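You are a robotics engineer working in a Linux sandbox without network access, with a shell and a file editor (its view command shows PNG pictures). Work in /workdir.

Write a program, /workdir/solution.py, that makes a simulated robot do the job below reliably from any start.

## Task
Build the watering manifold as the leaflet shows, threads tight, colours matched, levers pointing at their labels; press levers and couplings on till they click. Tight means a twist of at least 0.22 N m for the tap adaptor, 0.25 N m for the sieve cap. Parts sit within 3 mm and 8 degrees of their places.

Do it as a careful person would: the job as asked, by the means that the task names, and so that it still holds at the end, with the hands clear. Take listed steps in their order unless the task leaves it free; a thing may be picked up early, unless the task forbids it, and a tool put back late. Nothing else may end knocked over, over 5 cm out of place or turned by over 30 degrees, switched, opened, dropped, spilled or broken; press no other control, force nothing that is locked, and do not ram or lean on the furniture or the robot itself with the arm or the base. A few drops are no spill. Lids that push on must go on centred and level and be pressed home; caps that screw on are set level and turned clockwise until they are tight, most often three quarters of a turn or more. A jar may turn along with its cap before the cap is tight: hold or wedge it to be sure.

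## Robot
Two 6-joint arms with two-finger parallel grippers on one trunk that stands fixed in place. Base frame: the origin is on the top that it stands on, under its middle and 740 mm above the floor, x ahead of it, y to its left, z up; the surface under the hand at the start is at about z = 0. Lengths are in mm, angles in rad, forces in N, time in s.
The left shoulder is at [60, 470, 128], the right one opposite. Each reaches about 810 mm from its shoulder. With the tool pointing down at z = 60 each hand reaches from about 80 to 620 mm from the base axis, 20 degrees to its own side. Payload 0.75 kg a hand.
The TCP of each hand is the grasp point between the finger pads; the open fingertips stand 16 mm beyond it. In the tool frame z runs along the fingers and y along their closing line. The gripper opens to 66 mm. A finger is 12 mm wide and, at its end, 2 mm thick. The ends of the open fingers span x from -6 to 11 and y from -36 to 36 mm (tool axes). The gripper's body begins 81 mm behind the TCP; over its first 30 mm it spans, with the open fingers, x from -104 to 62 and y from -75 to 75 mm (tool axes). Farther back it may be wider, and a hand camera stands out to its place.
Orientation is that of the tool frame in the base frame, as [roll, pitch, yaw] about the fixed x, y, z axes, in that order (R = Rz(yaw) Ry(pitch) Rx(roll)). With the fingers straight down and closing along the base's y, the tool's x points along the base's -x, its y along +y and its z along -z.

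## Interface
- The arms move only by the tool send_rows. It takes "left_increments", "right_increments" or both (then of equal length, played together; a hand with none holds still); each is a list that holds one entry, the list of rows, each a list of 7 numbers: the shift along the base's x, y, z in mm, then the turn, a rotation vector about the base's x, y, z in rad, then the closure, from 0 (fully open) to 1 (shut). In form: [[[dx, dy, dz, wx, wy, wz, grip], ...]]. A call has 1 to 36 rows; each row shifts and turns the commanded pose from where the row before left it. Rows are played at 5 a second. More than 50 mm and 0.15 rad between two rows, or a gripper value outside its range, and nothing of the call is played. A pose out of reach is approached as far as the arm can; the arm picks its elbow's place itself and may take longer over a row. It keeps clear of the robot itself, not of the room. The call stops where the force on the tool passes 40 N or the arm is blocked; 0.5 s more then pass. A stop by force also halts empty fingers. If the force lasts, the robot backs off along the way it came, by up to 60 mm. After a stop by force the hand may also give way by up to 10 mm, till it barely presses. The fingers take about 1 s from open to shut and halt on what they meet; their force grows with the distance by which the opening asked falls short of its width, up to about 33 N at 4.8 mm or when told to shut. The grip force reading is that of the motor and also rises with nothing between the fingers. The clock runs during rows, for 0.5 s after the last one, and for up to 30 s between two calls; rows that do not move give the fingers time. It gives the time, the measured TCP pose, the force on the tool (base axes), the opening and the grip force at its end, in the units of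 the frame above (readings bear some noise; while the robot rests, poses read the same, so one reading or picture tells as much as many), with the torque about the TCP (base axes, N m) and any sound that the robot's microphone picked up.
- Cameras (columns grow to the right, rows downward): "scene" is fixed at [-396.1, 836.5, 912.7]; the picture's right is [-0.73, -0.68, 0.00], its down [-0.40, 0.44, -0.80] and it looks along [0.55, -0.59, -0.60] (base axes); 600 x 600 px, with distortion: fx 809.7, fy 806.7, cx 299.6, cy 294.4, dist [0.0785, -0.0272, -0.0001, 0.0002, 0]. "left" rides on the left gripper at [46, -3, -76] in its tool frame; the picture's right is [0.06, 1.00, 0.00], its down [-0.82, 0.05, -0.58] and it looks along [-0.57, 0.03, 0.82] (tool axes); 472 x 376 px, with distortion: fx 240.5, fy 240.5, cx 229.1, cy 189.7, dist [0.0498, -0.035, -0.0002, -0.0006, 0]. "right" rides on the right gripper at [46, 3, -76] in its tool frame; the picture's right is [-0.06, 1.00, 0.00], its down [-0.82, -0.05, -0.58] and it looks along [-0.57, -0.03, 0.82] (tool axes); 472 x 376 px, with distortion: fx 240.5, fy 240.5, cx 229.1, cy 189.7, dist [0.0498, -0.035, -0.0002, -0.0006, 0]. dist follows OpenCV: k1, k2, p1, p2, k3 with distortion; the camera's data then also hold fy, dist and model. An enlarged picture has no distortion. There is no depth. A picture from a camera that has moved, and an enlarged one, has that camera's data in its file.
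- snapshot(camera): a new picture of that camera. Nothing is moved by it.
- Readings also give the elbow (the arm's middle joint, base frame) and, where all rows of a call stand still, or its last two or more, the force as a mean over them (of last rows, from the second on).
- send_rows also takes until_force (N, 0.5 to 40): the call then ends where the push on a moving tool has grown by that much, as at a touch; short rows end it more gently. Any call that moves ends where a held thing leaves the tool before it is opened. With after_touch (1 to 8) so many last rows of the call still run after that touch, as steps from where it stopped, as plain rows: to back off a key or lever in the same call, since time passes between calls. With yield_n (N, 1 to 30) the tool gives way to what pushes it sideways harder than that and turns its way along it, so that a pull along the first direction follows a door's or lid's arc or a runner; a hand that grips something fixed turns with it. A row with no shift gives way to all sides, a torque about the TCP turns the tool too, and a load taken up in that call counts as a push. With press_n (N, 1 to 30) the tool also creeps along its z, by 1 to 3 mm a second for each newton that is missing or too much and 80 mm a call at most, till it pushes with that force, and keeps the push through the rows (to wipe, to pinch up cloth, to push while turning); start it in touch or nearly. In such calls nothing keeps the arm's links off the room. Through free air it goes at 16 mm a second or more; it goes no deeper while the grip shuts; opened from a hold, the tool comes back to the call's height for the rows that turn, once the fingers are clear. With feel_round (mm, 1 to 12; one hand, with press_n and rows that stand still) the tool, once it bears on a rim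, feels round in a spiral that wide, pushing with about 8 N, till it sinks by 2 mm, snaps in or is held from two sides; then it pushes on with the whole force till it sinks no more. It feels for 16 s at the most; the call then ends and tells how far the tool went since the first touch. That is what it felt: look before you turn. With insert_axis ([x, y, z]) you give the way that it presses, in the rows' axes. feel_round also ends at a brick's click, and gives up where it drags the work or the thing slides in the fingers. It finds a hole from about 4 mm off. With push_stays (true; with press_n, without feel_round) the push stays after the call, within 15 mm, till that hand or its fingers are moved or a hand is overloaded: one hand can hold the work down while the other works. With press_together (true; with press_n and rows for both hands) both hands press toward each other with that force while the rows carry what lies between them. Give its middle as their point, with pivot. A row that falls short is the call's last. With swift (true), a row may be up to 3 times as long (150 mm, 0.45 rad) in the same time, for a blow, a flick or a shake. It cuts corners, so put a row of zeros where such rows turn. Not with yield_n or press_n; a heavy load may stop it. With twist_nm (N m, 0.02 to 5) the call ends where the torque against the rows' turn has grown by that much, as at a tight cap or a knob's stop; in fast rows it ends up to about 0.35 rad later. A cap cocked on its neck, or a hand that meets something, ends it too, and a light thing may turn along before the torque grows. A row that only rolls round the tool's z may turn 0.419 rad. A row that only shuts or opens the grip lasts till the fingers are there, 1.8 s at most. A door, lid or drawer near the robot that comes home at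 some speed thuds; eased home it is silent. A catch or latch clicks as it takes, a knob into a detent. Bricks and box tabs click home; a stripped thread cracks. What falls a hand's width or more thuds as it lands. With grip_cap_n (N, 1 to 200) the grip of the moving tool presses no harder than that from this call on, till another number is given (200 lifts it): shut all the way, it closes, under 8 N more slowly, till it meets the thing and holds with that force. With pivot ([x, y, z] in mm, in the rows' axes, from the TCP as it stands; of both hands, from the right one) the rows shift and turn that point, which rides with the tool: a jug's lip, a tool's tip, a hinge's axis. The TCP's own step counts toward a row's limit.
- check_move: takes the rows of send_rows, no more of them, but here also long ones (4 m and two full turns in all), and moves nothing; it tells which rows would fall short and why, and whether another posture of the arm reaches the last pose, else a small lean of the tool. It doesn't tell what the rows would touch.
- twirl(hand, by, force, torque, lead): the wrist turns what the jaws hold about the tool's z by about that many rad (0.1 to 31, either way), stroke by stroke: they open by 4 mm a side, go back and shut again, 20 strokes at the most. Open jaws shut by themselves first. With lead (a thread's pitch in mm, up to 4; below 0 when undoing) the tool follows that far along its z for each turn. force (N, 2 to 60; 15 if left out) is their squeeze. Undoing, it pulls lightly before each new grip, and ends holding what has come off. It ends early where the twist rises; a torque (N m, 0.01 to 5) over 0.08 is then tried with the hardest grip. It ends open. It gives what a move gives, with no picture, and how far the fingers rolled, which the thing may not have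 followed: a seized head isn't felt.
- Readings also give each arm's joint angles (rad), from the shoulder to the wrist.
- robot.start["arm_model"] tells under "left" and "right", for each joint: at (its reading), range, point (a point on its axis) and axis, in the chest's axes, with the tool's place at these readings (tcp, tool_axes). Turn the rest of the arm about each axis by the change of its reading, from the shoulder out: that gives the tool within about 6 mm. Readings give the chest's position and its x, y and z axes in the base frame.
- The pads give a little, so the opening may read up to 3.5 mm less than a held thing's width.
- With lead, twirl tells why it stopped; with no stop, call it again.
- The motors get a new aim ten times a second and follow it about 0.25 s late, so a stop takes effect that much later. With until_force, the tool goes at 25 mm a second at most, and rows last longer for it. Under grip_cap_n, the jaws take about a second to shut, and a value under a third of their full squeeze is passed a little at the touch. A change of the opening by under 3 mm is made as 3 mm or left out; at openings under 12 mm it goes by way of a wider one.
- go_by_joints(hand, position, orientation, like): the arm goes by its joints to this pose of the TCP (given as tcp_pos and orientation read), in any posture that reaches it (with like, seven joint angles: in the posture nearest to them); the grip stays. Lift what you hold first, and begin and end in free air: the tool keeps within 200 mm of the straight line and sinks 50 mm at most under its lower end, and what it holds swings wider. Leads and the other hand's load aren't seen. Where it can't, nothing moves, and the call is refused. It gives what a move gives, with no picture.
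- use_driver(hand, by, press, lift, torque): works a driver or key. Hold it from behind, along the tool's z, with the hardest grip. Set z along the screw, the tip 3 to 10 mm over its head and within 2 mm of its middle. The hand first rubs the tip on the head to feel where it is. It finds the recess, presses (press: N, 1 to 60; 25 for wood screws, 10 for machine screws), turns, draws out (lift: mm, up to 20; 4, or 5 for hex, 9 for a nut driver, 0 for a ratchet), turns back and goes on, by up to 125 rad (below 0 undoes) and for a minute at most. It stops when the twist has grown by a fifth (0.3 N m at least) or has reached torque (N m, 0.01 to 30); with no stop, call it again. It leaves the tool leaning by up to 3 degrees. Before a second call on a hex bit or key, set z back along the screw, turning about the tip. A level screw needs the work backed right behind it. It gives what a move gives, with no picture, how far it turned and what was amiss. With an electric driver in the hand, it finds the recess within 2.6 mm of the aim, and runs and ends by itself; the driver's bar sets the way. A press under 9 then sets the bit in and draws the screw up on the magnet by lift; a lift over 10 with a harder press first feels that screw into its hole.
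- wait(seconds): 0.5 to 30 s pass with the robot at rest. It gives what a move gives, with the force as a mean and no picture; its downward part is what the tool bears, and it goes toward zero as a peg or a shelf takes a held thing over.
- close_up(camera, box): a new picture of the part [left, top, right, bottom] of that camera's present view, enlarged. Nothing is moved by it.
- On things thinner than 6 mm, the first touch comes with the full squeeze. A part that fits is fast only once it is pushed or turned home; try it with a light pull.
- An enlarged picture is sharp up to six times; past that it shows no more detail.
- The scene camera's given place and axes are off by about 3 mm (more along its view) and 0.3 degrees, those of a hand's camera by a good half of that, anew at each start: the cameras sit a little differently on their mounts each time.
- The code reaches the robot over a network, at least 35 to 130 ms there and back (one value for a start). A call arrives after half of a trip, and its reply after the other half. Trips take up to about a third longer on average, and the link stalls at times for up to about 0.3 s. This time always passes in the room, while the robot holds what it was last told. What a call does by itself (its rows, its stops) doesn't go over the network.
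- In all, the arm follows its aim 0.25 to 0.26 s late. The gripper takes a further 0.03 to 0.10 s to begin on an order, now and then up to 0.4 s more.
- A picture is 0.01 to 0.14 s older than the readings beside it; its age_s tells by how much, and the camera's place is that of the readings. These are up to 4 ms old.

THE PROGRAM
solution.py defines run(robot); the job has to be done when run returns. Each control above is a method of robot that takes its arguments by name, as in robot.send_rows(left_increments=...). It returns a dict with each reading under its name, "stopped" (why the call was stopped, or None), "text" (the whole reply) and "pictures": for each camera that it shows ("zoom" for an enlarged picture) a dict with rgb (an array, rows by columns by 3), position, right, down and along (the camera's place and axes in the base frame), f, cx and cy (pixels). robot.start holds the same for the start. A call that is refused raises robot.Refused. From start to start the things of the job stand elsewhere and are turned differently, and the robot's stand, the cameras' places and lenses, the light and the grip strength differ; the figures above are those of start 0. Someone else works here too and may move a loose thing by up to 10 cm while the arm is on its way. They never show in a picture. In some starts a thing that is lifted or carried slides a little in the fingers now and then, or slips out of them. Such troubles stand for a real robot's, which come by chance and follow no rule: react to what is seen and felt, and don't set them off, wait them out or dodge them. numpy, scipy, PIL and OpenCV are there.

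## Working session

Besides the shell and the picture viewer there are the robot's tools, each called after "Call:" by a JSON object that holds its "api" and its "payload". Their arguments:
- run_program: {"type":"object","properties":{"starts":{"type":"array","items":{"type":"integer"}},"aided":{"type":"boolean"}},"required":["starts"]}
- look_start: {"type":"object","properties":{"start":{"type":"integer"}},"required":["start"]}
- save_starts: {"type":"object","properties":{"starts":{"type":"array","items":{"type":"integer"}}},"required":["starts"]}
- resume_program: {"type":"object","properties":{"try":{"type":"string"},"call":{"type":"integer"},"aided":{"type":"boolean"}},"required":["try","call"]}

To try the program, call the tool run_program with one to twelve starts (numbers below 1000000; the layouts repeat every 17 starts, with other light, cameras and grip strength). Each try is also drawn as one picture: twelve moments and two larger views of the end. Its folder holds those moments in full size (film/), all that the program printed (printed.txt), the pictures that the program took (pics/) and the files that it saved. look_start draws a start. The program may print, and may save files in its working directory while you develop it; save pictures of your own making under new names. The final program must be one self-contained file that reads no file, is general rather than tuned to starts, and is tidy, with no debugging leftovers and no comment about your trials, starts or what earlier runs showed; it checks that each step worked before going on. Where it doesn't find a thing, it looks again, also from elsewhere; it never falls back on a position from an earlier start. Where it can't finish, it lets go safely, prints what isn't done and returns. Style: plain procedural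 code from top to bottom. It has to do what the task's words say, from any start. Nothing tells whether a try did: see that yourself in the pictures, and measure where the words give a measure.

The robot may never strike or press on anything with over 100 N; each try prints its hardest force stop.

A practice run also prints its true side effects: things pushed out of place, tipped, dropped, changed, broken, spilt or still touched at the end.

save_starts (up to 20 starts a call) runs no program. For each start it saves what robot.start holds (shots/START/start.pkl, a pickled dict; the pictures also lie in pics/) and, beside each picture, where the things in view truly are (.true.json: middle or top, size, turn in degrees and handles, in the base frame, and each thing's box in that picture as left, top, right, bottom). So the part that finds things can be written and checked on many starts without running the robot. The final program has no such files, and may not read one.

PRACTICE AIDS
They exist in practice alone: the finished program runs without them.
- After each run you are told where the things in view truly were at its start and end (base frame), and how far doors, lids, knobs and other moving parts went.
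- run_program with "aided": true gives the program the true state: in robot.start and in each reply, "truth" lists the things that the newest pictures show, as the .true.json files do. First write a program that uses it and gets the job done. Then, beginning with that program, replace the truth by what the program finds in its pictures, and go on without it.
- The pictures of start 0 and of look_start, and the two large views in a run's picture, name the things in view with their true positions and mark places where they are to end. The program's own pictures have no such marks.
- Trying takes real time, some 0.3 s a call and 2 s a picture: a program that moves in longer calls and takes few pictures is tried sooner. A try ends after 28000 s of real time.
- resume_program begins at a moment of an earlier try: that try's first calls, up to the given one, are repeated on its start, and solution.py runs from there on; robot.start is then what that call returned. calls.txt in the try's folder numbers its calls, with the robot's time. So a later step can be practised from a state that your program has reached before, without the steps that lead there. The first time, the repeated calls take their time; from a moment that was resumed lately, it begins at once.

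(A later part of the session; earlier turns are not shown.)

```bash
cd /workdir && cat src/c_vision.py src/e_find.py
```

```text
# ---------------------------------------------------------------- pictures

def make_view(picture, level=110.0):
    """A picture without distortion, with the camera's pose and the colour measures of its pixels."""
    rgb = picture["rgb"].astype(np.float32)
    logs = np.log(cv2.GaussianBlur(rgb, (0, 0), 1.0) + 4)
    warm, cool = logs[..., 0] - logs[..., 1], logs[..., 2] - logs[..., 1]
    light = np.exp(logs).mean(2)
    wood = (warm > 0.13) & (warm < 0.36) & (cool > -0.33) & (cool < -0.13) & (light > 45)
    if wood.mean() > 0.12:
        level = float(np.median(light[wood]))
        warm -= np.clip(np.median(warm[wood]) - 0.23, -0.07, 0.07)
        cool -= np.clip(np.median(cool[wood]) + 0.24, -0.07, 0.07)
    axes = np.array([picture["right"], picture["down"], picture["along"]]).T
    return {"rgb": rgb, "level": level, "light": light / level, "warm": warm, "cool": cool, "maps": {},
            "camera": pose(picture["position"], Rotation.from_matrix(axes).as_matrix()),
            "f": picture["f"], "centre": np.array([picture["cx"], picture["cy"]]),
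            "size": np.array(rgb.shape[1::-1])}


def ramp(values, zero, one):
    return np.clip((values - zero) / (one - zero), 0, 1)


def likeness(view, colour):
    """How much each pixel looks like a material, from 0 to 1."""
    if colour not in view["maps"]:
        warm, cool, light = view["warm"], view["cool"], view["light"]
        strength, hue = np.hypot(warm, cool), np.degrees(np.arctan2(cool, warm))
        if colour in HUES:
            low, high, weak, strong = HUES[colour]
            result = ramp(hue, low - 5, low + 3) * ramp(hue, high + 5, high - 3) * ramp(strength, weak, strong)
        elif colour in SHADES:
            low, high = SHADES[colour]
            result = np.maximum(ramp(0.7 * (warm - cool), 0.28, 0.17) * ramp(strength, 0.42, 0.28),
                                ramp(light, 0.36, 0.24) * ramp(strength, 0.7, 0.5))
            result *= ramp(light, 0.8 * low - 0.01, 1.15 * low) * ramp(light, 1.25 * high, 0.9 * high)
        elif colour == "mesh":
            result = ramp(light, 0.35, 0.55) * ramp(strength, 0.55, 0.4)
        elif colour == "bore":
            result = ramp(warm, 0.05, -0.1) * ramp(np.log(light), np.log(0.9), np.log(0.2))
        elif colour == "board":
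            result = ramp(cool, -0.3, -0.4) * ramp(cool, -0.8, -0.65) * ramp(warm, 0.03, 0.13) * ramp(warm, 0.48, 0.38)
        else:
            result = ramp(0.7 * (warm - cool), 0.14, 0.25) * ramp(strength, 0.6, 0.48) * ramp(warm, 0.02, 0.1)
        view["maps"][colour] = result.astype(np.float32)
    return view["maps"][colour]


def project(view, points):
    local = apply(inverse(view["camera"]), points)
    return local[..., :2] / np.maximum(local[..., 2:], 1.0) * view["f"] + view["centre"]


def rays(view, pixels):
    flat = (np.asarray(pixels, float) - view["centre"]) / view["f"]
    return unit(np.concatenate([flat, np.ones_like(flat[..., :1])], -1)) @ view["camera"][:3, :3].T


def on_plane(view, pixels, height):
    eye, ways = view["camera"][:3, 3], rays(view, pixels)
    return eye + ways * ((height - eye[2]) / np.minimum(ways[..., 2:], -1e-3))


def sample(image, pixels):
    pixels = np.asarray(pixels, np.float32).reshape(len(pixels), -1, 2)
    return cv2.remap(image, pixels[..., 0], pixels[..., 1], cv2.INTER_LINEAR, borderMode=cv2.BORDER_REPLICATE)


def cast(view, pixels, bodies):
    """The first solid of the bodies, (solids, pose) each, behind each pixel: its number (or -1) and distance."""
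    ways = rays(view, pixels)
    first, depth, number = np.full(len(ways), -1), np.full(len(ways), 1e6), -1
    for solids, place in bodies:
        eye, local = apply(inverse(place), view["camera"][:3, 3]), ways @ place[:3, :3]
        for part in solids:
            number += 1
            toward = part["middle"] - eye
            near = np.flatnonzero(toward @ toward - np.maximum(local @ toward, 0) ** 2 < part["radius"] ** 2)
            if len(near):
                normals = part["planes"][:, :3]
                slopes = local[near] @ normals.T
                steps = -(normals @ eye + part["planes"][:, 3]) / np.where(abs(slopes) < 1e-9, 1e-9, slopes)
                enter = np.where(slopes <= -1e-9, steps, 0).max(1)
                hit = (enter < np.where(slopes > -1e-9, steps, 1e6).min(1)) & (enter < depth[near])
                first[near[hit]], depth[near[hit]] = number, enter[hit]
    return first, depth


def outline(view, solids, place, others, spacing=6.0):
    """Points on those outlines of a body's solids that should show as a change of colour."""
    points, normals, owners = [], [], []
    eye, ahead = view["camera"][:3, 3], view["camera"][:3, 2]
    for number, part in enumerate(solids):
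        corners = apply(place, part["points"])
        corners = corners[(corners - eye) @ ahead > 12]
        if part["colour"] in ("unknown", "mesh") or len(corners) < 4:
            continue
        flat = project(view, corners)
        if (flat.max(0) < 0).any() or (flat.min(0) > view["size"]).any():
            continue
        ring = cv2.convexHull(flat.astype(np.float32), returnPoints=False)[:, 0]
        ring = np.append(ring, ring[0])
        sides = np.diff(flat[ring], axis=0)
        along = np.append(0, np.cumsum(np.linalg.norm(sides, axis=1)))
        count = int(np.clip(along[-1] / spacing, 8, 160))
        where = np.interp((np.arange(count) + 0.5) * along[-1] / count, along, np.arange(len(ring)))
        side = np.minimum(where.astype(int), len(sides) - 1)
        share = (where - side)[:, None]
        points.append(corners[ring[side]] * (1 - share) + corners[ring[side + 1]] * share)
        normals.append(unit(sides[side] @ [[0, -1], [1, 0]]))
        owners.append(np.full(count, number))
    if not points:
        return np.zeros((0, 3)), np.zeros((0, 2)), np.zeros(0, str), np.zeros(0, int)
    points, normals, owners = np.vstack(points), np.vstack(normals), np.concatenate(owners)
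    pixels = project(view, points)
    keep = ((pixels > 5) & (pixels < view["size"] - 6)).all(1)
    points, normals, owners, pixels = points[keep], normals[keep], owners[keep], pixels[keep]
    bodies = [(solids, place)] + list(others)
    colours = np.array([part["colour"] for body in bodies for part in body[0]] + ["wood"])
    first, depth = cast(view, np.vstack([pixels + step * normals for step in (-0.7, -2.5, 0.7, 3.0)]), bodies)
    first, depth = first.reshape(4, -1), depth.reshape(4, -1)
    own = colours[owners]
    keep = (first[0] == owners) & (colours[first[1]] == own)
    for outside in (2, 3):
        keep &= (colours[first[outside]] != own) & (colours[first[outside]] != "unknown")
    keep &= depth[2] > np.linalg.norm(points - eye, axis=1) - 2.5
    return points[keep], normals[keep], own[keep], owners[keep]


def edge_scores(view, pixels, normals, colours, offsets, gap=2.0):
    """How plainly each outline point's colour ends there, with the point moved by each of its offsets."""
    scores = np.zeros(offsets.shape[:2], np.float32)
    for colour in np.unique(colours):
        rows = colours == colour
        image = likeness(view, colour)
        if gap > 2:
            image = cv2.GaussianBlur(image, (0, 0), gap / 2)
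        spots, step = pixels[rows, None] + offsets[rows], gap * normals[rows, None]
        scores[rows] = (sample(image, spots - step) - sample(image, spots + step)) * (2.0 if colour == "bore" else 1.0)
    return scores


def best_shift(view, points, normals, colours, reach, finest=1.0):
    """The shift of an outline in the picture that suits it best, and how well it then suits."""
    pixels, shift, score = project(view, points), np.zeros(2), 0.0
    while True:
        step = max(reach / 8, finest)
        grid = shift + step * np.mgrid[-8:9, -8:9].reshape(2, -1).T
        scores = edge_scores(view, pixels, normals, colours, np.broadcast_to(grid, (len(pixels), len(grid), 2)),
                             max(2.0, step)).mean(0)
        shift, score = grid[scores.argmax()], scores.max()
        if step == finest:
            return shift, score
        reach = 1.5 * step


def find_edges(view, pixels, normals, colours, reach):
    """How far outward each outline point lies from the picture's edge, and whether it has one."""
    steps = np.arange(-reach, reach + 0.1, 0.5)
    scores = edge_scores(view, pixels, normals, colours, normals[:, None] * steps[None, :, None])
    scores = cv2.blur(scores, (3, 1))
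    best = (scores * (1 - 0.35 * (steps / reach) ** 2)).argmax(1)
    offsets, strength = steps[best], scores[np.arange(len(best)), best]
    across = np.arange(-3.5, 3.6, 0.5)
    for _ in range(2):
        line = pixels[:, None] + normals[:, None] * (offsets[:, None] + across)[..., None]
        profile = sum(sample(view["rgb"], line + k * (normals @ [[0, 1], [-1, 0]])[:, None]) for k in (-2, -1, 0, 1, 2)) / 5
        inside, outside = profile[:, :3].mean(1), profile[:, -3:].mean(1)
        change = inside - outside
        share = ((profile[:, 3:-3] - outside[:, None]) * change[:, None]).sum(2) / ((change ** 2).sum(1)[:, None] + 1)
        offsets = offsets + np.clip(np.clip(share, -0.2, 1.2).sum(1) * 0.5 - 2.25, -1.5, 1.5)
    return offsets, (strength > 0.25) & (np.linalg.norm(change, axis=1) > 9)


def fit(view, solids, start, others, spread, about=None, reach=6.0):
    """Moves a body from its expected pose till its outline lies on the picture's edges.

    spread tells how far it may shift along and turn about the axes of the pose `about`, and reach how far
    off it may be in the picture. Returns the pose, the share of the outline that was met, and what the
    picture tells of the six freedoms (an information matrix).
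    """
    about = start if about is None else about
    spread, state = np.maximum(spread, 1e-5), np.zeros(6)
    place, share, information = start, 0.0, np.zeros((6, 6))
    for span in [reach] * (reach > 6) + [wide for wide in (14.0, 9.0) if wide < reach] + [6.0, 4.0, 3.0, 2.0]:
        whole = span == reach > 6
        points, normals, colours, _ = outline(view, solids, place, others)
        if len(points) < 12:
            return place, 0.0, np.zeros((6, 6))
        pixels, local = project(view, points), apply(inverse(place), points)
        if whole:
            offsets, found = normals @ best_shift(view, points, normals, colours, span)[0], np.ones(len(points), bool)
        else:
            offsets, found = find_edges(view, pixels, normals, colours, span)
        goal = (pixels * normals).sum(1) + offsets
        for _ in range(5):
            def misses(values):
                moved = about @ pose(values[:3], turn(values[3:])) @ inverse(about) @ start
                return (project(view, apply(moved, local)) * normals).sum(1) - goal
            miss = misses(state)
            slopes = np.array([misses(state + step) - miss for step in np.eye(6) * 1e-4]).T / 1e-4
            weights = found / (1 + (miss / (span / 3.5)) ** 2) ** 2 * 3 / min(span, 12) ** 2
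            information = slopes.T @ (slopes * weights[:, None])
            state = state - np.linalg.solve(information + np.diag(spread ** -2.0),
                                            slopes.T @ (weights * miss) + state / spread ** 2)
        place = about @ pose(state[:3], turn(state[3:])) @ inverse(about) @ start
        share = float((found & (abs(misses(state)) < 1.5)).mean())
    return place, share, information



# ---------------------------------------------------------------- finding the board and calibrating the arms

# Views of the board for the calibration: turn about the vertical, lean about x and y, distance.
CALIBRATION_VIEWS = [(0, 0, 0, 300), (0, 0, 0, 215), (0.7, 0, 0, 220), (1.4, 0, 0, 230), (1.1, 0.3, 0.1, 240),
                     (0.2, -0.3, -0.3, 230), (-0.6, 0.25, -0.2, 230), (-1.4, 0, 0, 225), (-1.0, -0.25, 0.15, 290),
                     (-0.1, 0.1, 0.25, 230)]


def picture(job, camera, box=None):
    """A view from a camera, placed by the calibration. Its "hand" holds what that camera's hand hides."""
    height, width = job.robot.start["pictures"][camera]["rgb"].shape[:2]
    box = [0, 0, width, height] if box is None else box
    view = make_view(job.robot.close_up(camera=camera, box=box)["pictures"]["zoom"], job.levels.get(camera, 110.0))
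    view["name"], view["hand"], job.levels[camera] = camera, [], view["level"]
    if camera in job.arms:
        arm = job.arms[camera]
        view["eye"] = tool_pose(arm) @ mount(arm.errors)
        view["camera"] = view["eye"] @ inverse(arm.reading) @ view["camera"]
        view["hand"] = [(finger_solids(arm.width), tool_pose(arm))]
    return view


def zoom(job, camera, middle, radius):
    """An enlarged view of what lies within a radius of a point, or None where that is out of the camera's sight."""
    data = job.robot.start["pictures"][camera]
    lens = pose(data["position"], np.transpose([data["right"], data["down"], data["along"]]))
    if camera in job.arms:
        arm = job.arms[camera]
        lens = tool_pose(arm) @ mount(arm.errors) @ inverse(arm.first_reading) @ lens
    local, size = apply(inverse(lens), middle), np.array(data["rgb"].shape[1::-1])
    spot = local[:2] / max(local[2], 1) * data["f"] + [data["cx"], data["cy"]]
    if local[2] < 20 or (spot < 0).any() or (spot > size).any():
        return None
    half = size / 2 * np.clip(2 * data["f"] * radius * length(local) / local[2] ** 2 / size[1], 1 / 6, 1)
    spot = np.clip(spot, half, size - half)
    return picture(job, camera, [int(round(value)) for value in (*(spot - half), *(spot + half))])


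def cover(view, bodies, margin=0):
    """The pixels of a view that these bodies cover."""
    mask = np.zeros(view["size"][::-1], np.uint8)
    for solids, place in bodies:
        for part in solids:
            corners = apply(place, part["points"])
            corners = corners[apply(inverse(view["camera"]), corners)[:, 2] > 5]
            if len(corners) > 2:
                cv2.fillConvexPoly(mask, cv2.convexHull(np.clip(project(view, corners), -2e4, 2e4).astype(np.int32)), 1)
    return cv2.dilate(mask, np.ones((2 * margin + 1,) * 2, np.uint8)) > 0


def locate(views, marks, xs, ys, yaws, known=()):
    """The pose on the table at which a thing's marks suit their colours best, and how well they do."""
    grid = np.stack(np.meshgrid(xs, ys, [0.0]), -1).reshape(-1, 1, 3)
    scores = np.zeros((len(yaws), len(grid)))
    for view in views:
        hidden = cover(view, view["hand"] + list(known))
        for colour, sign, spots in marks:
            image = np.where(hidden, 0, sign * likeness(view, colour) - 0.3 * (sign > 0))
            image = cv2.GaussianBlur(image.astype(np.float32), (0, 0), 2.0)
            image[[0, -1]], image[:, [0, -1]] = 0, 0
            for number, yaw in enumerate(yaws):
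                scores[number] += sample(image, project(view, grid + np.array(spots) @ turn(Z * yaw).T)).sum(1)
    number, cell = np.unravel_index(scores.argmax(), scores.shape)
    return pose(grid[cell, 0], turn(Z * yaws[number])), scores.max() / sum(len(spots) for _, _, spots in marks)


def calibrate(job):
    """Finds the board's pose and the arms' errors that best explain all sightings of the board."""
    board = job.fixtures["board"][1]
    arm_spread = [0.02, 0.01, 0.01, 0.04, 0.03, 0.06, 2, 2, 2, 0.004, 0.004, 0.004, 3]
    spread = np.array([100, 100, 0.5] + 2 * arm_spread)

    def misses(values):
        place, result = pose((*values[:2], 0), turn(Z * values[2])), [values[3:] / spread[3:]]
        for hand, joints, seen, weight in job.sightings:
            errors = values[3:].reshape(2, -1)[HANDS.index(hand)]
            miss = inverse(tool_pose(job.arms[hand], joints, errors) @ mount(errors)) @ place @ inverse(seen)
            result.append(weight @ np.append(miss[:3, 3], turn_of(miss)))
        return np.concatenate(result)

    first = np.concatenate([board[:2, 3], [heading(board[:3, 0])]] + [job.arms[hand].errors for hand in HANDS])
    values = least_squares(misses, first, x_scale=spread, loss="soft_l1", f_scale=3, max_nfev=6).x
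    job.fixtures["board"] = (BOARD, pose((*values[:2], 0), turn(Z * values[2])))
    for hand, errors in zip(HANDS, values[3:].reshape(2, -1)):
        job.arms[hand].errors = errors


def sight_board(job, arm, view):
    """Fits the board in a hand's view and takes that into the calibration."""
    place, share = job.fixtures["board"][1], 0
    for reach in (45, 10, 6):
        place, share, information = fit(view, BOARD, place, view["hand"], [15] * 3 + [0.08] * 3, view["eye"], reach)
    if share < 0.55:
        return False
    doubt = np.linalg.inv(information + 1e-3 * np.eye(6)) + np.diag([0.2] * 3 + [0.001] * 3) ** 2
    job.sightings.append((arm.hand, arm.joints, inverse(view["eye"]) @ place, np.linalg.cholesky(np.linalg.inv(doubt)).T))
    calibrate(job)
    return True


def find_board(job, arm):
    """Looks over the table till the board is in sight, then calibrates this arm on it from several sides."""
    side = SIDE[arm.hand]
    for x, y in ((230, 70), (230, 250), (120, 0), (330, 120), (300, 400)):
        travel(job, arm, pose((x, side * y, 280), DOWN))
        view, known = picture(job, arm.hand), job.fixtures.get("board")
        if not known:
            place, score = locate([view], BOARD_MARKS, np.arange(150, 560, 6), np.arange(-400, 400, 6), np.arange(-0.4, 0.41, 0.05))
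            job.fixtures["board"] = (BOARD, place)
        if sight_board(job, arm, view):
            break
        if not known:
            del job.fixtures["board"]
    else:
        raise Trouble("the board is not to be seen")
    views = []
    for yaw, lean_x, lean_y, distance in CALIBRATION_VIEWS:
        board = job.fixtures["board"][1]
        axes = turn([lean_x, lean_y, 0]) @ turn(Z * yaw) @ DOWN
        goal = pose(apply(board, (-40, 40 + 60 * side, 30)) - axes @ (distance * unit(np.array([-0.3, 0, 1])) + [46, 0, -76]), axes)
        goal[0, 3] = min(goal[0, 3], board[0, 3] - 20)
        for _ in range(8):
            if not reachable(arm, goal, 0.1):
                goal[1, 3] += 20 * side
        if reachable(arm, goal):
            travel(job, arm, goal)
            view = picture(job, arm.hand)
            views += [view] * sight_board(job, arm, view)
    if len(views) < 5:
        raise Trouble(f"the {arm.hand} arm could not be calibrated")
    return views[3:]


def find_bystanders(job, views):
    """The leaflet's stand and the flower pot are tall enough to be in the gripper's way."""
    board, steps = job.fixtures["board"], np.arange(-12, 13, 3)
    x, y = board[1][:2, 3]
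    for name, solids, marks, xs, ys, yaws in (
            ("leaflet", LEAFLET, LEAFLET_MARKS, (x + 50, x + 330), (y - 300, y + 300), np.arange(-0.3, 0.31, 0.05)),
            ("pot", POT, POT_MARKS, (100, 640), (-850, 850), [0.0]),
            ("tray", TRAY, TRAY_MARKS, (100, 700), (-900, 900), np.arange(-0.3, 0.31, 0.1))):
        place, score = locate(views, marks, np.arange(*xs, 10), np.arange(*ys, 12), yaws, [board])
        if score > 0.1:
            yaws = heading(place[:3, 0]) + steps / 200
            job.fixtures[name] = (solids, locate(views, marks, place[0, 3] + steps, place[1, 3] + steps, yaws, [board])[0])


# ---------------------------------------------------------------- finding the parts

COUNTS = {("sieve", "plain"): 1, ("cap", "plain"): 1, ("valve", "plain"): 4, ("adaptor", "plain"): 4,
          **{(kind, colour): 1 for kind in ("lever", "coupling") for colour in COLOURS}}
SHAPES = {key: part_solids(*key) for key in COUNTS}


def corners_of(solids):
    return np.vstack([part["points"] for part in solids])


def middle_of(solids, place):
    corners = corners_of(solids)
    return apply(place, (corners.min(0) + corners.max(0)) / 2)


def resting(solids, axes, spot):
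    """The pose of a part with these axes that rests on the table with its middle over a spot."""
    place = pose((0, 0, -(corners_of(solids) @ axes.T)[:, 2].min()), axes)
    return shifted(place, (np.append(spot[:2], 0) - middle_of(solids, place)) * [1, 1, 0])


def postures(kind, fallen):
    """The ways in which a part may be turned as it rests on the table."""
    yaws = [turn(Z * angle) for angle in np.arange(16) * np.pi / 8]
    if kind == "lever":
        return [yaw @ turn(X * roll) for yaw in yaws for roll in ((0, np.pi / 2, -np.pi / 2, np.pi) if fallen else (0,))]
    lying = [yaw @ turn(Y * np.pi / 2) for yaw in yaws] if fallen or kind == "coupling" else []
    return [np.eye(3)] + lying[:8 if kind == "sieve" else 16] + [turn(Y * np.pi)] * (fallen and kind != "sieve")


def agreement(view, solids, place, others):
    """How well the colours inside a body's outline suit it, and how much of it is in plain view."""
    flat = project(view, apply(place, corners_of(solids)))
    pixels = flat.min(0) + np.mgrid[0.02:1:0.04, 0.02:1:0.04].reshape(2, -1).T * np.ptp(flat, axis=0)
    whole = cast(view, pixels, [(solids, place)])[0]
    pixels = pixels[(whole >= 0) & ((pixels > 0) & (pixels < view["size"] - 1)).all(1)]
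    first = cast(view, pixels, [(solids, place)] + others)[0]
    values = np.concatenate([sample(likeness(view, part["colour"]), pixels[first == number])[:, 0]
                             for number, part in enumerate(solids) if (first == number).any()] + [[0]])
    return values.mean(), len(values) / max((whole >= 0).sum(), 1)


def near_to(bodies, point, distance=130):
    return [(solids, place) for solids, place in bodies if len(solids) > 3 or len(solids) == 1 or length(place[:3, 3] - point) < distance]


def match(view, solids, start, others, spread, reach, plain=0.85, about=None):
    """Fits a part from an expected pose. Returns its pose and a score from 0 to 1."""
    about = pose(middle_of(solids, start)) if about is None else about
    place, share, _ = fit(view, solids, start, others, spread, about, reach)
    if 0.2 < share < 0.75:
        place, share, _ = fit(view, solids, place, others, spread, about, 10)
    suits, visible = agreement(view, solids, place, others)
    tested = len(outline(view, solids, place, others)[0]) / max(len(outline(view, solids, place, [])[0]), 1)
    return place, share * min(suits / 0.8, 1) * min(visible / plain, tested / (0.8 * plain), 1)


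def identify(job, view, spot, keys, fallen):
    """The part that best explains what a view shows at a spot: its key, pose and score."""
    others = view["hand"] + near_to(bodies_of(job), spot)
    reach = 14 * view["f"] / length(spot - view["camera"][:3, 3])
    trials = []
    for key in keys:
        for axes in postures(key[0], fallen):
            start = resting(SHAPES[key], axes, spot)
            start = shifted(start, (on_plane(view, project(view, spot), middle_of(SHAPES[key], start)[2]) - spot) * [1, 1, 0])
            points, normals, colours, _ = outline(view, SHAPES[key], start, others, 10.0)
            if len(points) > 15:
                trials.append((best_shift(view, points, normals, colours, reach, reach / 20)[1], key, start))
    results = [(key, *match(view, SHAPES[key], start, others, [15, 15, 2.5, 0.01, 0.01, 0.3], reach))
               for _, key, start in sorted(trials, key=lambda trial: -trial[0])[:5]]
    return max(results, key=lambda result: result[2], default=(None, None, 0))


def scan(job, camera, fallen=False, around=None):
    """Adds the parts that a camera sees and that are not yet known, all of them or those around a point."""
    view, tried = picture(job, camera), []
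    eye = view["camera"][:3, 3]
    for colour in ("plain",) + COLOURS:
        keys = [key for key in COUNTS if key[1] == colour]
        found = True
        while found:
            found = False
            mask = (likeness(view, colour) > 0.5) & ~cover(view, view["hand"] + bodies_of(job), 2)
            mask = cv2.morphologyEx(mask.astype(np.uint8), cv2.MORPH_OPEN, np.ones((3, 3), np.uint8))
            _, _, stats, centres = cv2.connectedComponentsWithStats(mask)
            for area, centre in zip(stats[1:, cv2.CC_STAT_AREA], centres[1:]):
                spot = on_plane(view, centre, 15)
                way = spot - eye
                size = area * (way @ view["camera"][:3, 2]) ** 3 / length(way) / view["f"] ** 2
                if not (130 < size < 6000 and -60 < spot[0] < 720 and abs(spot[1]) < 760 and way[2] < -0.5 * length(way)):
                    continue
                if any(length(spot - other) < 5 for other in tried) or around is not None and length(spot - around) > 220:
                    continue
                tried.append(spot)
                close = zoom(job, camera, spot, 45)
                key, place, score = identify(job, close, spot, keys, fallen) if close else (None, None, 0)
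                found |= bool(score > 0.55 and note_part(job, key, place, score))
    return view


def note_part(job, key, place, score):
    """Keeps a sighting of a part, unless it clashes with a fixed thing or with a better sighting."""
    middle = middle_of(SHAPES[key], place)
    clashing = [part for part in job.parts if length(middle_of(part.solids, part.place) - middle) < 22]
    if gap(middle[None], job.fixtures.values()) < -4 or any(part.score > score for part in clashing):
        return False
    for part in clashing:
        forget(job, part)
    job.parts.append(SimpleNamespace(key=key, kind=key[0], solids=SHAPES[key], place=place, score=score))
    return True


def forget(job, part):
    job.parts = [other for other in job.parts if other is not part]


def missing(job):
    return [key for key in COUNTS if sum(part.key == key for part in job.parts) < job.needed[key]]


def look_from(job, arm, spot, yaw, fallen, around=None):
    """Scans the table with the tool over a spot, or as near to that as the arm reaches."""
    goal = pose((*spot[:2], 270), turn(Z * yaw) @ DOWN)
    out = unit((goal[:3, 3] - arm.shoulder) * [1, 1, 0])
    for step in (0, -25, 25, -50, 50, -75, -100, -130, -160):
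        if reachable(arm, shifted(goal, step * out), 0.05):
            travel(job, arm, shifted(goal, step * out))
            return [scan(job, arm.hand, fallen, around)]
    return []


# Where a hand looks from to survey its side of the table: x, y outward, and its turn outward.
SURVEY_VIEWS = [(200, 60, 0), (310, 170, 0.1), (290, 150, 1.57), (300, 380, 1.57), (400, 400, 0), (240, 200, -2.9), (330, 560, 1.57)]
FURTHER_VIEWS = [(400, 200, -0.6), (430, 330, 0.6), (330, 330, -1.57), (180, 120, -1.57), (260, 300, 2.6), (430, 540, 0),
                 (270, 560, 2.6), (280, 380, 0), (130, 250, -1.0)]


def survey(job, hand, stations, fallen=False, thorough=True):
    """Scans from all these stations or, if not thorough, till no part is missing."""
    views = []
    for x, y, yaw in stations:
        if thorough or missing(job):
            views += look_from(job, take_turn(job, hand), (x, SIDE[hand] * y), SIDE[hand] * yaw, fallen)
    return views


def nearest_hand(job, spot):
    return min(HANDS, key=lambda hand: length(job.arms[hand].shoulder - spot))


def search_around(job, spot, fallen):
    """Looks for what is missing near the spot where it was last known, from several sides."""
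    arm = take_turn(job, nearest_hand(job, spot))
    for swerve in (0, 1.6, -1.6):
        if missing(job):
            yaw = heading(spot - arm.shoulder) + swerve
            look_from(job, arm, spot - turn(Z * yaw) @ (70 * X), yaw, fallen, spot)


def search_everywhere(job, fallen):
    for hand in HANDS:
        survey(job, hand, FURTHER_VIEWS + SURVEY_VIEWS * fallen, fallen, False)
    if missing(job):
        for arm in job.arms.values():
            park(job, arm)
        scan(job, "scene", fallen)
```

```bash
cd /workdir && cat src/f_handle.py src/g_plan.py
```

```text
# ---------------------------------------------------------------- picking up and putting down

# A part's width across the grip, the height on it of the grip's middle, and how far the fingertips reach past that.
GRIPS = {"sieve": (31, 40, 7), "cap": (54.4, 14, 8), "valve": (21, 18.5, 3), "adaptor": (37.5, 12, 7),
         "lever": (20, 9, 3.5), "coupling": (30, 14, 6)}
LEVER_LENGTH, FINGERTIP = 46.0, 16.0
# How much wider than the part the fingers open.
PLAY = 12.0
# The fingers lean about their closing line; at the tipping lean a quarter turn just keeps the gripper off the table.
PLAIN_LEANS, TIPPING_LEAN = (0.0, -0.25, 0.25, -0.5, 0.5), 0.66


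def tips_left(place):
    """How many quarter turns a part in this pose is from standing upright."""
    return int(round(np.arccos(np.clip(place[2, 2], -1, 1)) / (np.pi / 2)))


def grasps(part, place, leans):
    """Poses of the tool, in the part's frame, that hold it. A lying round part may also be taken from its side."""
    _, height, beyond = GRIPS[part.kind]
    sites, rolls = [((0, 0, height), angle) for angle in np.arange(24) * np.pi / 12], (0.0,)
    if part.kind == "lever":
        sites = [((0, 0, height) if quarter % 2 else (-13, 0, 8), heading(place[:3, 0]) + quarter * np.pi / 2)
                 for quarter in range(0, 4, 2 if tips_left(place) else 1)]
    elif tips_left(place) == 1:
        sites = [((0, 0, min(height, 28)), heading(place[:3, 2]) + side * np.pi / 2) for side in (-1, 1)]
        rolls = (0.0, -0.3, 0.3)
    floor = apply(place, corners_of(part.solids))[:, 2].min()
    for (middle, angle), lean, roll in product(sites, leans, rolls):
        middle, line = apply(place, middle), turn(Z * angle) @ X
        down = turn(line * lean) @ -Z
        axes = turn(place[:3, 2] * roll) @ np.transpose([np.cross(line, down), line, down])
        drop = 6 * abs(axes[2, 0]) + (GRIPS[part.kind][0] + PLAY) / 2 * abs(axes[2, 1])
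        depth = min(beyond, (middle[2] - floor - 3 - drop) / -axes[2, 2])
        yield inverse(place) @ pose(middle + axes[:, 2] * (depth - FINGERTIP), axes)


def breadth(part, grasp):
    return LEVER_LENGTH if part.kind == "lever" and abs(grasp[0, 1]) > 0.7 else GRIPS[part.kind][0]


def backed(tool, distance):
    return shifted(tool, -distance * tool[:3, 2])


def room_at(arm, tool, width, bodies, rise=15):
    """The gap that the hand keeps as it comes to a grasp along its fingers; -inf if that is out of reach."""
    if not all(reachable(arm, near, 0.03) for near in (tool, backed(tool, 30), shifted(tool, rise * Z))):
        return -np.inf
    points = hand_points(min(width + PLAY, 66))
    if apply(tool, points[points[:, 2] < -70])[:, 2].min() < 6:
        return -np.inf
    return gap(np.vstack([apply(tool, points), apply(backed(tool, 45), points)]), bodies, 15)


def strain(arm, tool):
    """How awkward a pose is for the arm, in mm of room that it is worth."""
    joints = joints_for(arm, tool)
    tight = np.maximum(0.4 - np.minimum(joints - LOWEST, HIGHEST - joints), 0).sum()
    return 25 * tight + 20 * np.arccos(min(-tool[2, 2], 1)) + abs(joints[5] - joints[0])


def clear_grasps(job, part, place, leans):
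    """The arms and grasps that have room to take a part from a place, the easiest first. leans holds each hand's."""
    bodies, options = bodies_of(job, part), []
    for hand in leans:
        arm = job.arms[hand]
        for grasp in grasps(part, place, leans[hand]):
            room = room_at(arm, place @ grasp, breadth(part, grasp), bodies)
            if room > 0:
                options.append((strain(arm, place @ grasp) - room - 3 * min(room, 5), arm, grasp))
    return [option[1:] for option in sorted(options, key=lambda option: option[0])]


def look_at(job, arm, part, reach):
    """Finds a known part anew in the hand's camera, within reach mm of where it was."""
    middle = middle_of(part.solids, part.place)
    view = zoom(job, arm.hand, middle, 28 + reach)
    if not view:
        return False
    others = view["hand"] + near_to(bodies_of(job, part), middle)
    yaw = 1e-3 if part.kind != "lever" and tips_left(part.place) != 1 else 0.015 * reach
    place, score = match(view, part.solids, part.place, others, [reach, reach, 2, 1e-3, 1e-3, yaw],
                         reach * view["f"] / length(middle - view["camera"][:3, 3]), 0.5)
    if score > 0.55:
        part.place = place
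    return score > 0.55


def held_pose(arm):
    return tool_pose(arm) @ arm.load.in_hand


def holds(arm):
    return arm.load is not None and -4.5 < arm.width - arm.load.width < 2.5


def look_in_hand(job, arm):
    """Measures how the held part sits between the fingers."""
    part, tool, start = arm.load, tool_pose(arm), held_pose(arm)
    view = zoom(job, arm.hand, middle_of(part.solids, start), 0.63 * length(np.ptp(corners_of(part.solids), axis=0)))
    about = pose(apply(tool, (0, 0, 8)), tool[:3, :3])
    for spread, reach in (([1.5, 1.5, 1.5, 0.01, 0.02, 0.01], 12), ([5, 1.5, 5, 0.02, 0.2, 0.02], 50)):
        place, score = match(view, part.solids, start, view["hand"], spread, reach, 0.3, about)
        if score > 0.6 and holds(arm):
            part.in_hand = inverse(tool) @ place
            return
    raise Trouble(f"the {part.kind} is not seen as it should be in the hand")


def pick(job, arm, part, grasp):
    """Takes a part with this grasp, looking again on the way down in case it has been moved."""
    take_turn(job, arm.hand)
    part.width, tool = breadth(part, grasp), part.place @ grasp
    arm.opening = min(part.width + PLAY, 66)
    travel(job, arm, raised(arm, tool, 70, -tool[:3, 2]))
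    for reach, back in ((22, 30), (5, 8)):
        if not look_at(job, arm, part, reach):
            forget(job, part)
            job.lost = (middle_of(part.solids, part.place), False)
            raise Trouble(f"the {part.kind} is no longer where it was")
        move(job, arm, raised(arm, part.place @ grasp, back, -tool[:3, 2]))
    settle(job, arm, part.place @ grasp)
    arm.load, part.in_hand = part, inverse(tool_pose(arm)) @ part.place
    set_opening(job, arm, 0)
    if not holds(arm):
        raise Trouble(f"the fingers closed to {arm.width} mm on the {part.kind}")
    part.in_hand[1, 3] = inverse(grasp)[1, 3]


def lift(job, arm):
    move(job, arm, raised(arm, tool_pose(arm), 30))
    look_in_hand(job, arm)


def let_go(job, arm):
    """Opens the fingers a little and draws them away."""
    part, tool = arm.load, tool_pose(arm)
    part.place, arm.load = held_pose(arm), None
    set_opening(job, arm, part.width + PLAY, True)
    move(job, arm, raised(arm, tool, 45, -tool[:3, 2]))


def sink(job, arm, goal, highest, lowest):
    """Lowers the tool step by step over a pose till something bears it. Returns its height over that pose."""
    for height in np.arange(highest, lowest, -2.5):
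        move(job, arm, shifted(goal, height * Z), 5, True)
        reached = tool_pose(arm)[2, 3] - goal[2, 3]
        if reached > height + 2.5:
            break
    return reached


def put_down(job, arm, place):
    """Sets the held part on the table, levelled as far as the hand has room for that."""
    part, bodies = arm.load, bodies_of(job)
    planned = place @ inverse(part.in_hand)
    travel(job, arm, raised(arm, planned, 35))
    look_in_hand(job, arm)
    goal = place @ inverse(part.in_hand)
    if room_at(arm, goal, part.width, bodies) < 0:
        goal = resting(part.solids, (planned @ part.in_hand)[:3, :3], middle_of(part.solids, place)) @ inverse(part.in_hand)
    move(job, arm, shifted(goal, 6 * Z))
    sink(job, arm, goal, 2, -9)
    ease_off(job, arm)
    let_go(job, arm)
    part.place = shifted(place, (part.place[:3, 3] - place[:3, 3]) * [1, 1, 0])


def free_spots(job, part, arms):
    """Free spots on the table, first those that are handy for all these arms."""
    bodies = bodies_of(job, part)
    ring = np.array([(r * np.cos(a), r * np.sin(a), z) for r in (0, 15, 30) for a in np.arange(8) * np.pi / 4 for z in (6, 30)])
    spots = [np.array((x, y, 0.0)) for x in range(100, 420, 25) for y in range(-400, 401, 25)]
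    spots.sort(key=lambda spot: max(max(abs(length((spot - arm.shoulder)[:2]) - 400), 30) for arm in arms)
               + 0.1 * length(spot - part.place[:3, 3]))
    return (spot for spot in spots if gap(ring + spot, bodies) > 12)


def set_downs(job, arm, part, grasp, axes, taker):
    """Poses with these axes, at any heading, in which an arm with this grasp can set a part on the table."""
    bodies = bodies_of(job, part)
    for spot in islice(free_spots(job, part, [arm, taker]), 24):
        places = [resting(part.solids, turn(Z * yaw) @ axes, spot) for yaw in np.arange(16) * np.pi / 8]
        options = [(room_at(arm, place @ grasp, breadth(part, grasp), bodies), place) for place in places]
        options = sorted(((strain(arm, place @ grasp) - room, place) for room, place in options if room > 9), key=lambda option: option[0])
        alike = part.kind != "lever" and abs(axes[2, 2]) > 0.9
        yield from (place for _, place in options[:1 if alike else None])


# ---------------------------------------------------------------- bringing a part to the arm that can fit it

def seat_pose(job, seat, board=None):
    return (job.fixtures["board"][1] if board is None else board) @ pose((*seat.spot, seat.home))


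def seating(job, arm, part, grasp, seat):
    """The easiest turn of a part on its seat for an arm that holds it with this grasp; None if there is none."""
    bodies, options = bodies_of(job, part), []
    for yaw in [0.0] if part.kind == "lever" else np.arange(16) * np.pi / 8:
        turning = pose(axes=turn(Z * yaw))
        tool = seat_pose(job, seat) @ turning @ grasp
        room = room_at(arm, tool, GRIPS[part.kind][0], bodies, seat.entry - seat.home + 14)
        if room > 0:
            options.append((strain(arm, tool) + 2 * abs(wrapped(heading(-tool[:3, 0]))) - room, turning))
    return min(options, key=lambda option: option[0], default=(0, None))[1]


def can_fit(job, arm, part, grasp, seat):
    return breadth(part, grasp) == GRIPS[part.kind][0] and seating(job, arm, part, grasp, seat) is not None


def seat_leans(job, part, seat):
    """The hands that can put a part on this seat, each with the leans of the fingers at which it can."""
    leans = {hand: [lean for lean in PLAIN_LEANS[:1 if seat.twist else 3]
                    if any(can_fit(job, arm, part, grasp, seat) for grasp in islice(grasps(part, np.eye(4), [lean]), 4))]
             for hand, arm in job.arms.items()}
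    return {hand: leans[hand] for hand in HANDS if leans[hand]}


def direct_way(job, part, place, seat):
    """An arm and a grasp that take a part from a place straight to its seat, or None."""
    ways = clear_grasps(job, part, place, seat.leans) if tips_left(place) == 0 else []
    return next(((arm, grasp) for arm, grasp in ways if can_fit(job, arm, part, grasp, seat)), None)


def tippings(job, part, place, hands):
    """Arms and grasps that can turn a part a quarter toward upright, with the axes that it then has."""
    ways = [(arm, grasp, turn(unit((place @ grasp)[:3, 1] * [1, 1, 0]) * -np.pi / 2) @ place[:3, :3])
            for arm, grasp in clear_grasps(job, part, place, dict.fromkeys(hands, [TIPPING_LEAN]))]
    return [way for way in ways if tips_left(way[2]) < tips_left(place)]


def remoteness(job, part, place, seat):
    """A rank for how much handling a part at this place still needs."""
    tips = tips_left(place)
    if tips == 0:
        return 0 if direct_way(job, part, place, seat) else 1
    return 3 * tips + (-1 if tippings(job, part, place, seat.leans) else 0 if tippings(job, part, place, HANDS) else 1)


def plan_move(job, part, seat):
    """An arm, a grasp and a place on the table that leave a part as near as may be to a direct way."""
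    moves = [way for hand in HANDS for way in tippings(job, part, part.place, [hand])[:1]]
    for hand in HANDS:
        moves += [(*way, part.place[:3, :3]) for way in clear_grasps(job, part, part.place, {hand: PLAIN_LEANS})[:3]]
    best, rank = None, remoteness(job, part, part.place, seat)
    for (arm, grasp, axes), taker in product(moves, list(seat.leans) + [None]):
        for place in set_downs(job, arm, part, grasp, axes, job.arms.get(taker, arm)):
            if rank <= max(3 * tips_left(axes) - 1, 0):
                break
            new_rank = remoteness(job, part, place, seat)
            if new_rank < rank:
                best, rank = (arm, grasp, place), new_rank
    if best is None:
        raise Trouble(f"no way is clear to take the {part.kind}")
    return best


def choose(job, seat):
    """The handiest of the parts that suit a seat."""
    if not any(part.key == seat.key for part in job.parts):
        search_everywhere(job, True)
    parts = [part for part in job.parts if part.key == seat.key]
    if not parts:
        raise Trouble(f"no {seat.name} is to be seen")
    seat.leans = seat_leans(job, parts[0], seat)
    if not seat.leans:
        raise Trouble(f"the seat of the {seat.name} is out of reach")
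    trusted = sorted(parts, key=lambda part: -part.score)[:job.needed[seat.key]]
    return min(trusted, key=lambda part: (not on_seat(job, part, seat), remoteness(job, part, part.place, seat),
                                          min(length(part.place[:3, 3] - job.arms[hand].shoulder) for hand in seat.leans)))


def on_seat(job, part, seat):
    local = inverse(seat_pose(job, seat)) @ part.place
    return length(local[:2, 3]) < 6 and local[2, 2] > 0.95 and -4 < local[2, 3] < seat.entry - seat.home + 4


def fetch(job, part, seat):
    """Stands a part up and hands it over by way of the table as needed; returns the arm that then holds it."""
    for _ in range(6):
        way = direct_way(job, part, part.place, seat)
        if way:
            pick(job, way[0], part, way[1])
            return way[0]
        arm, grasp, place = plan_move(job, part, seat)
        pick(job, arm, part, grasp)
        lift(job, arm)
        put_down(job, arm, place)
    raise Trouble(f"the {part.kind} could not be brought within reach")
```

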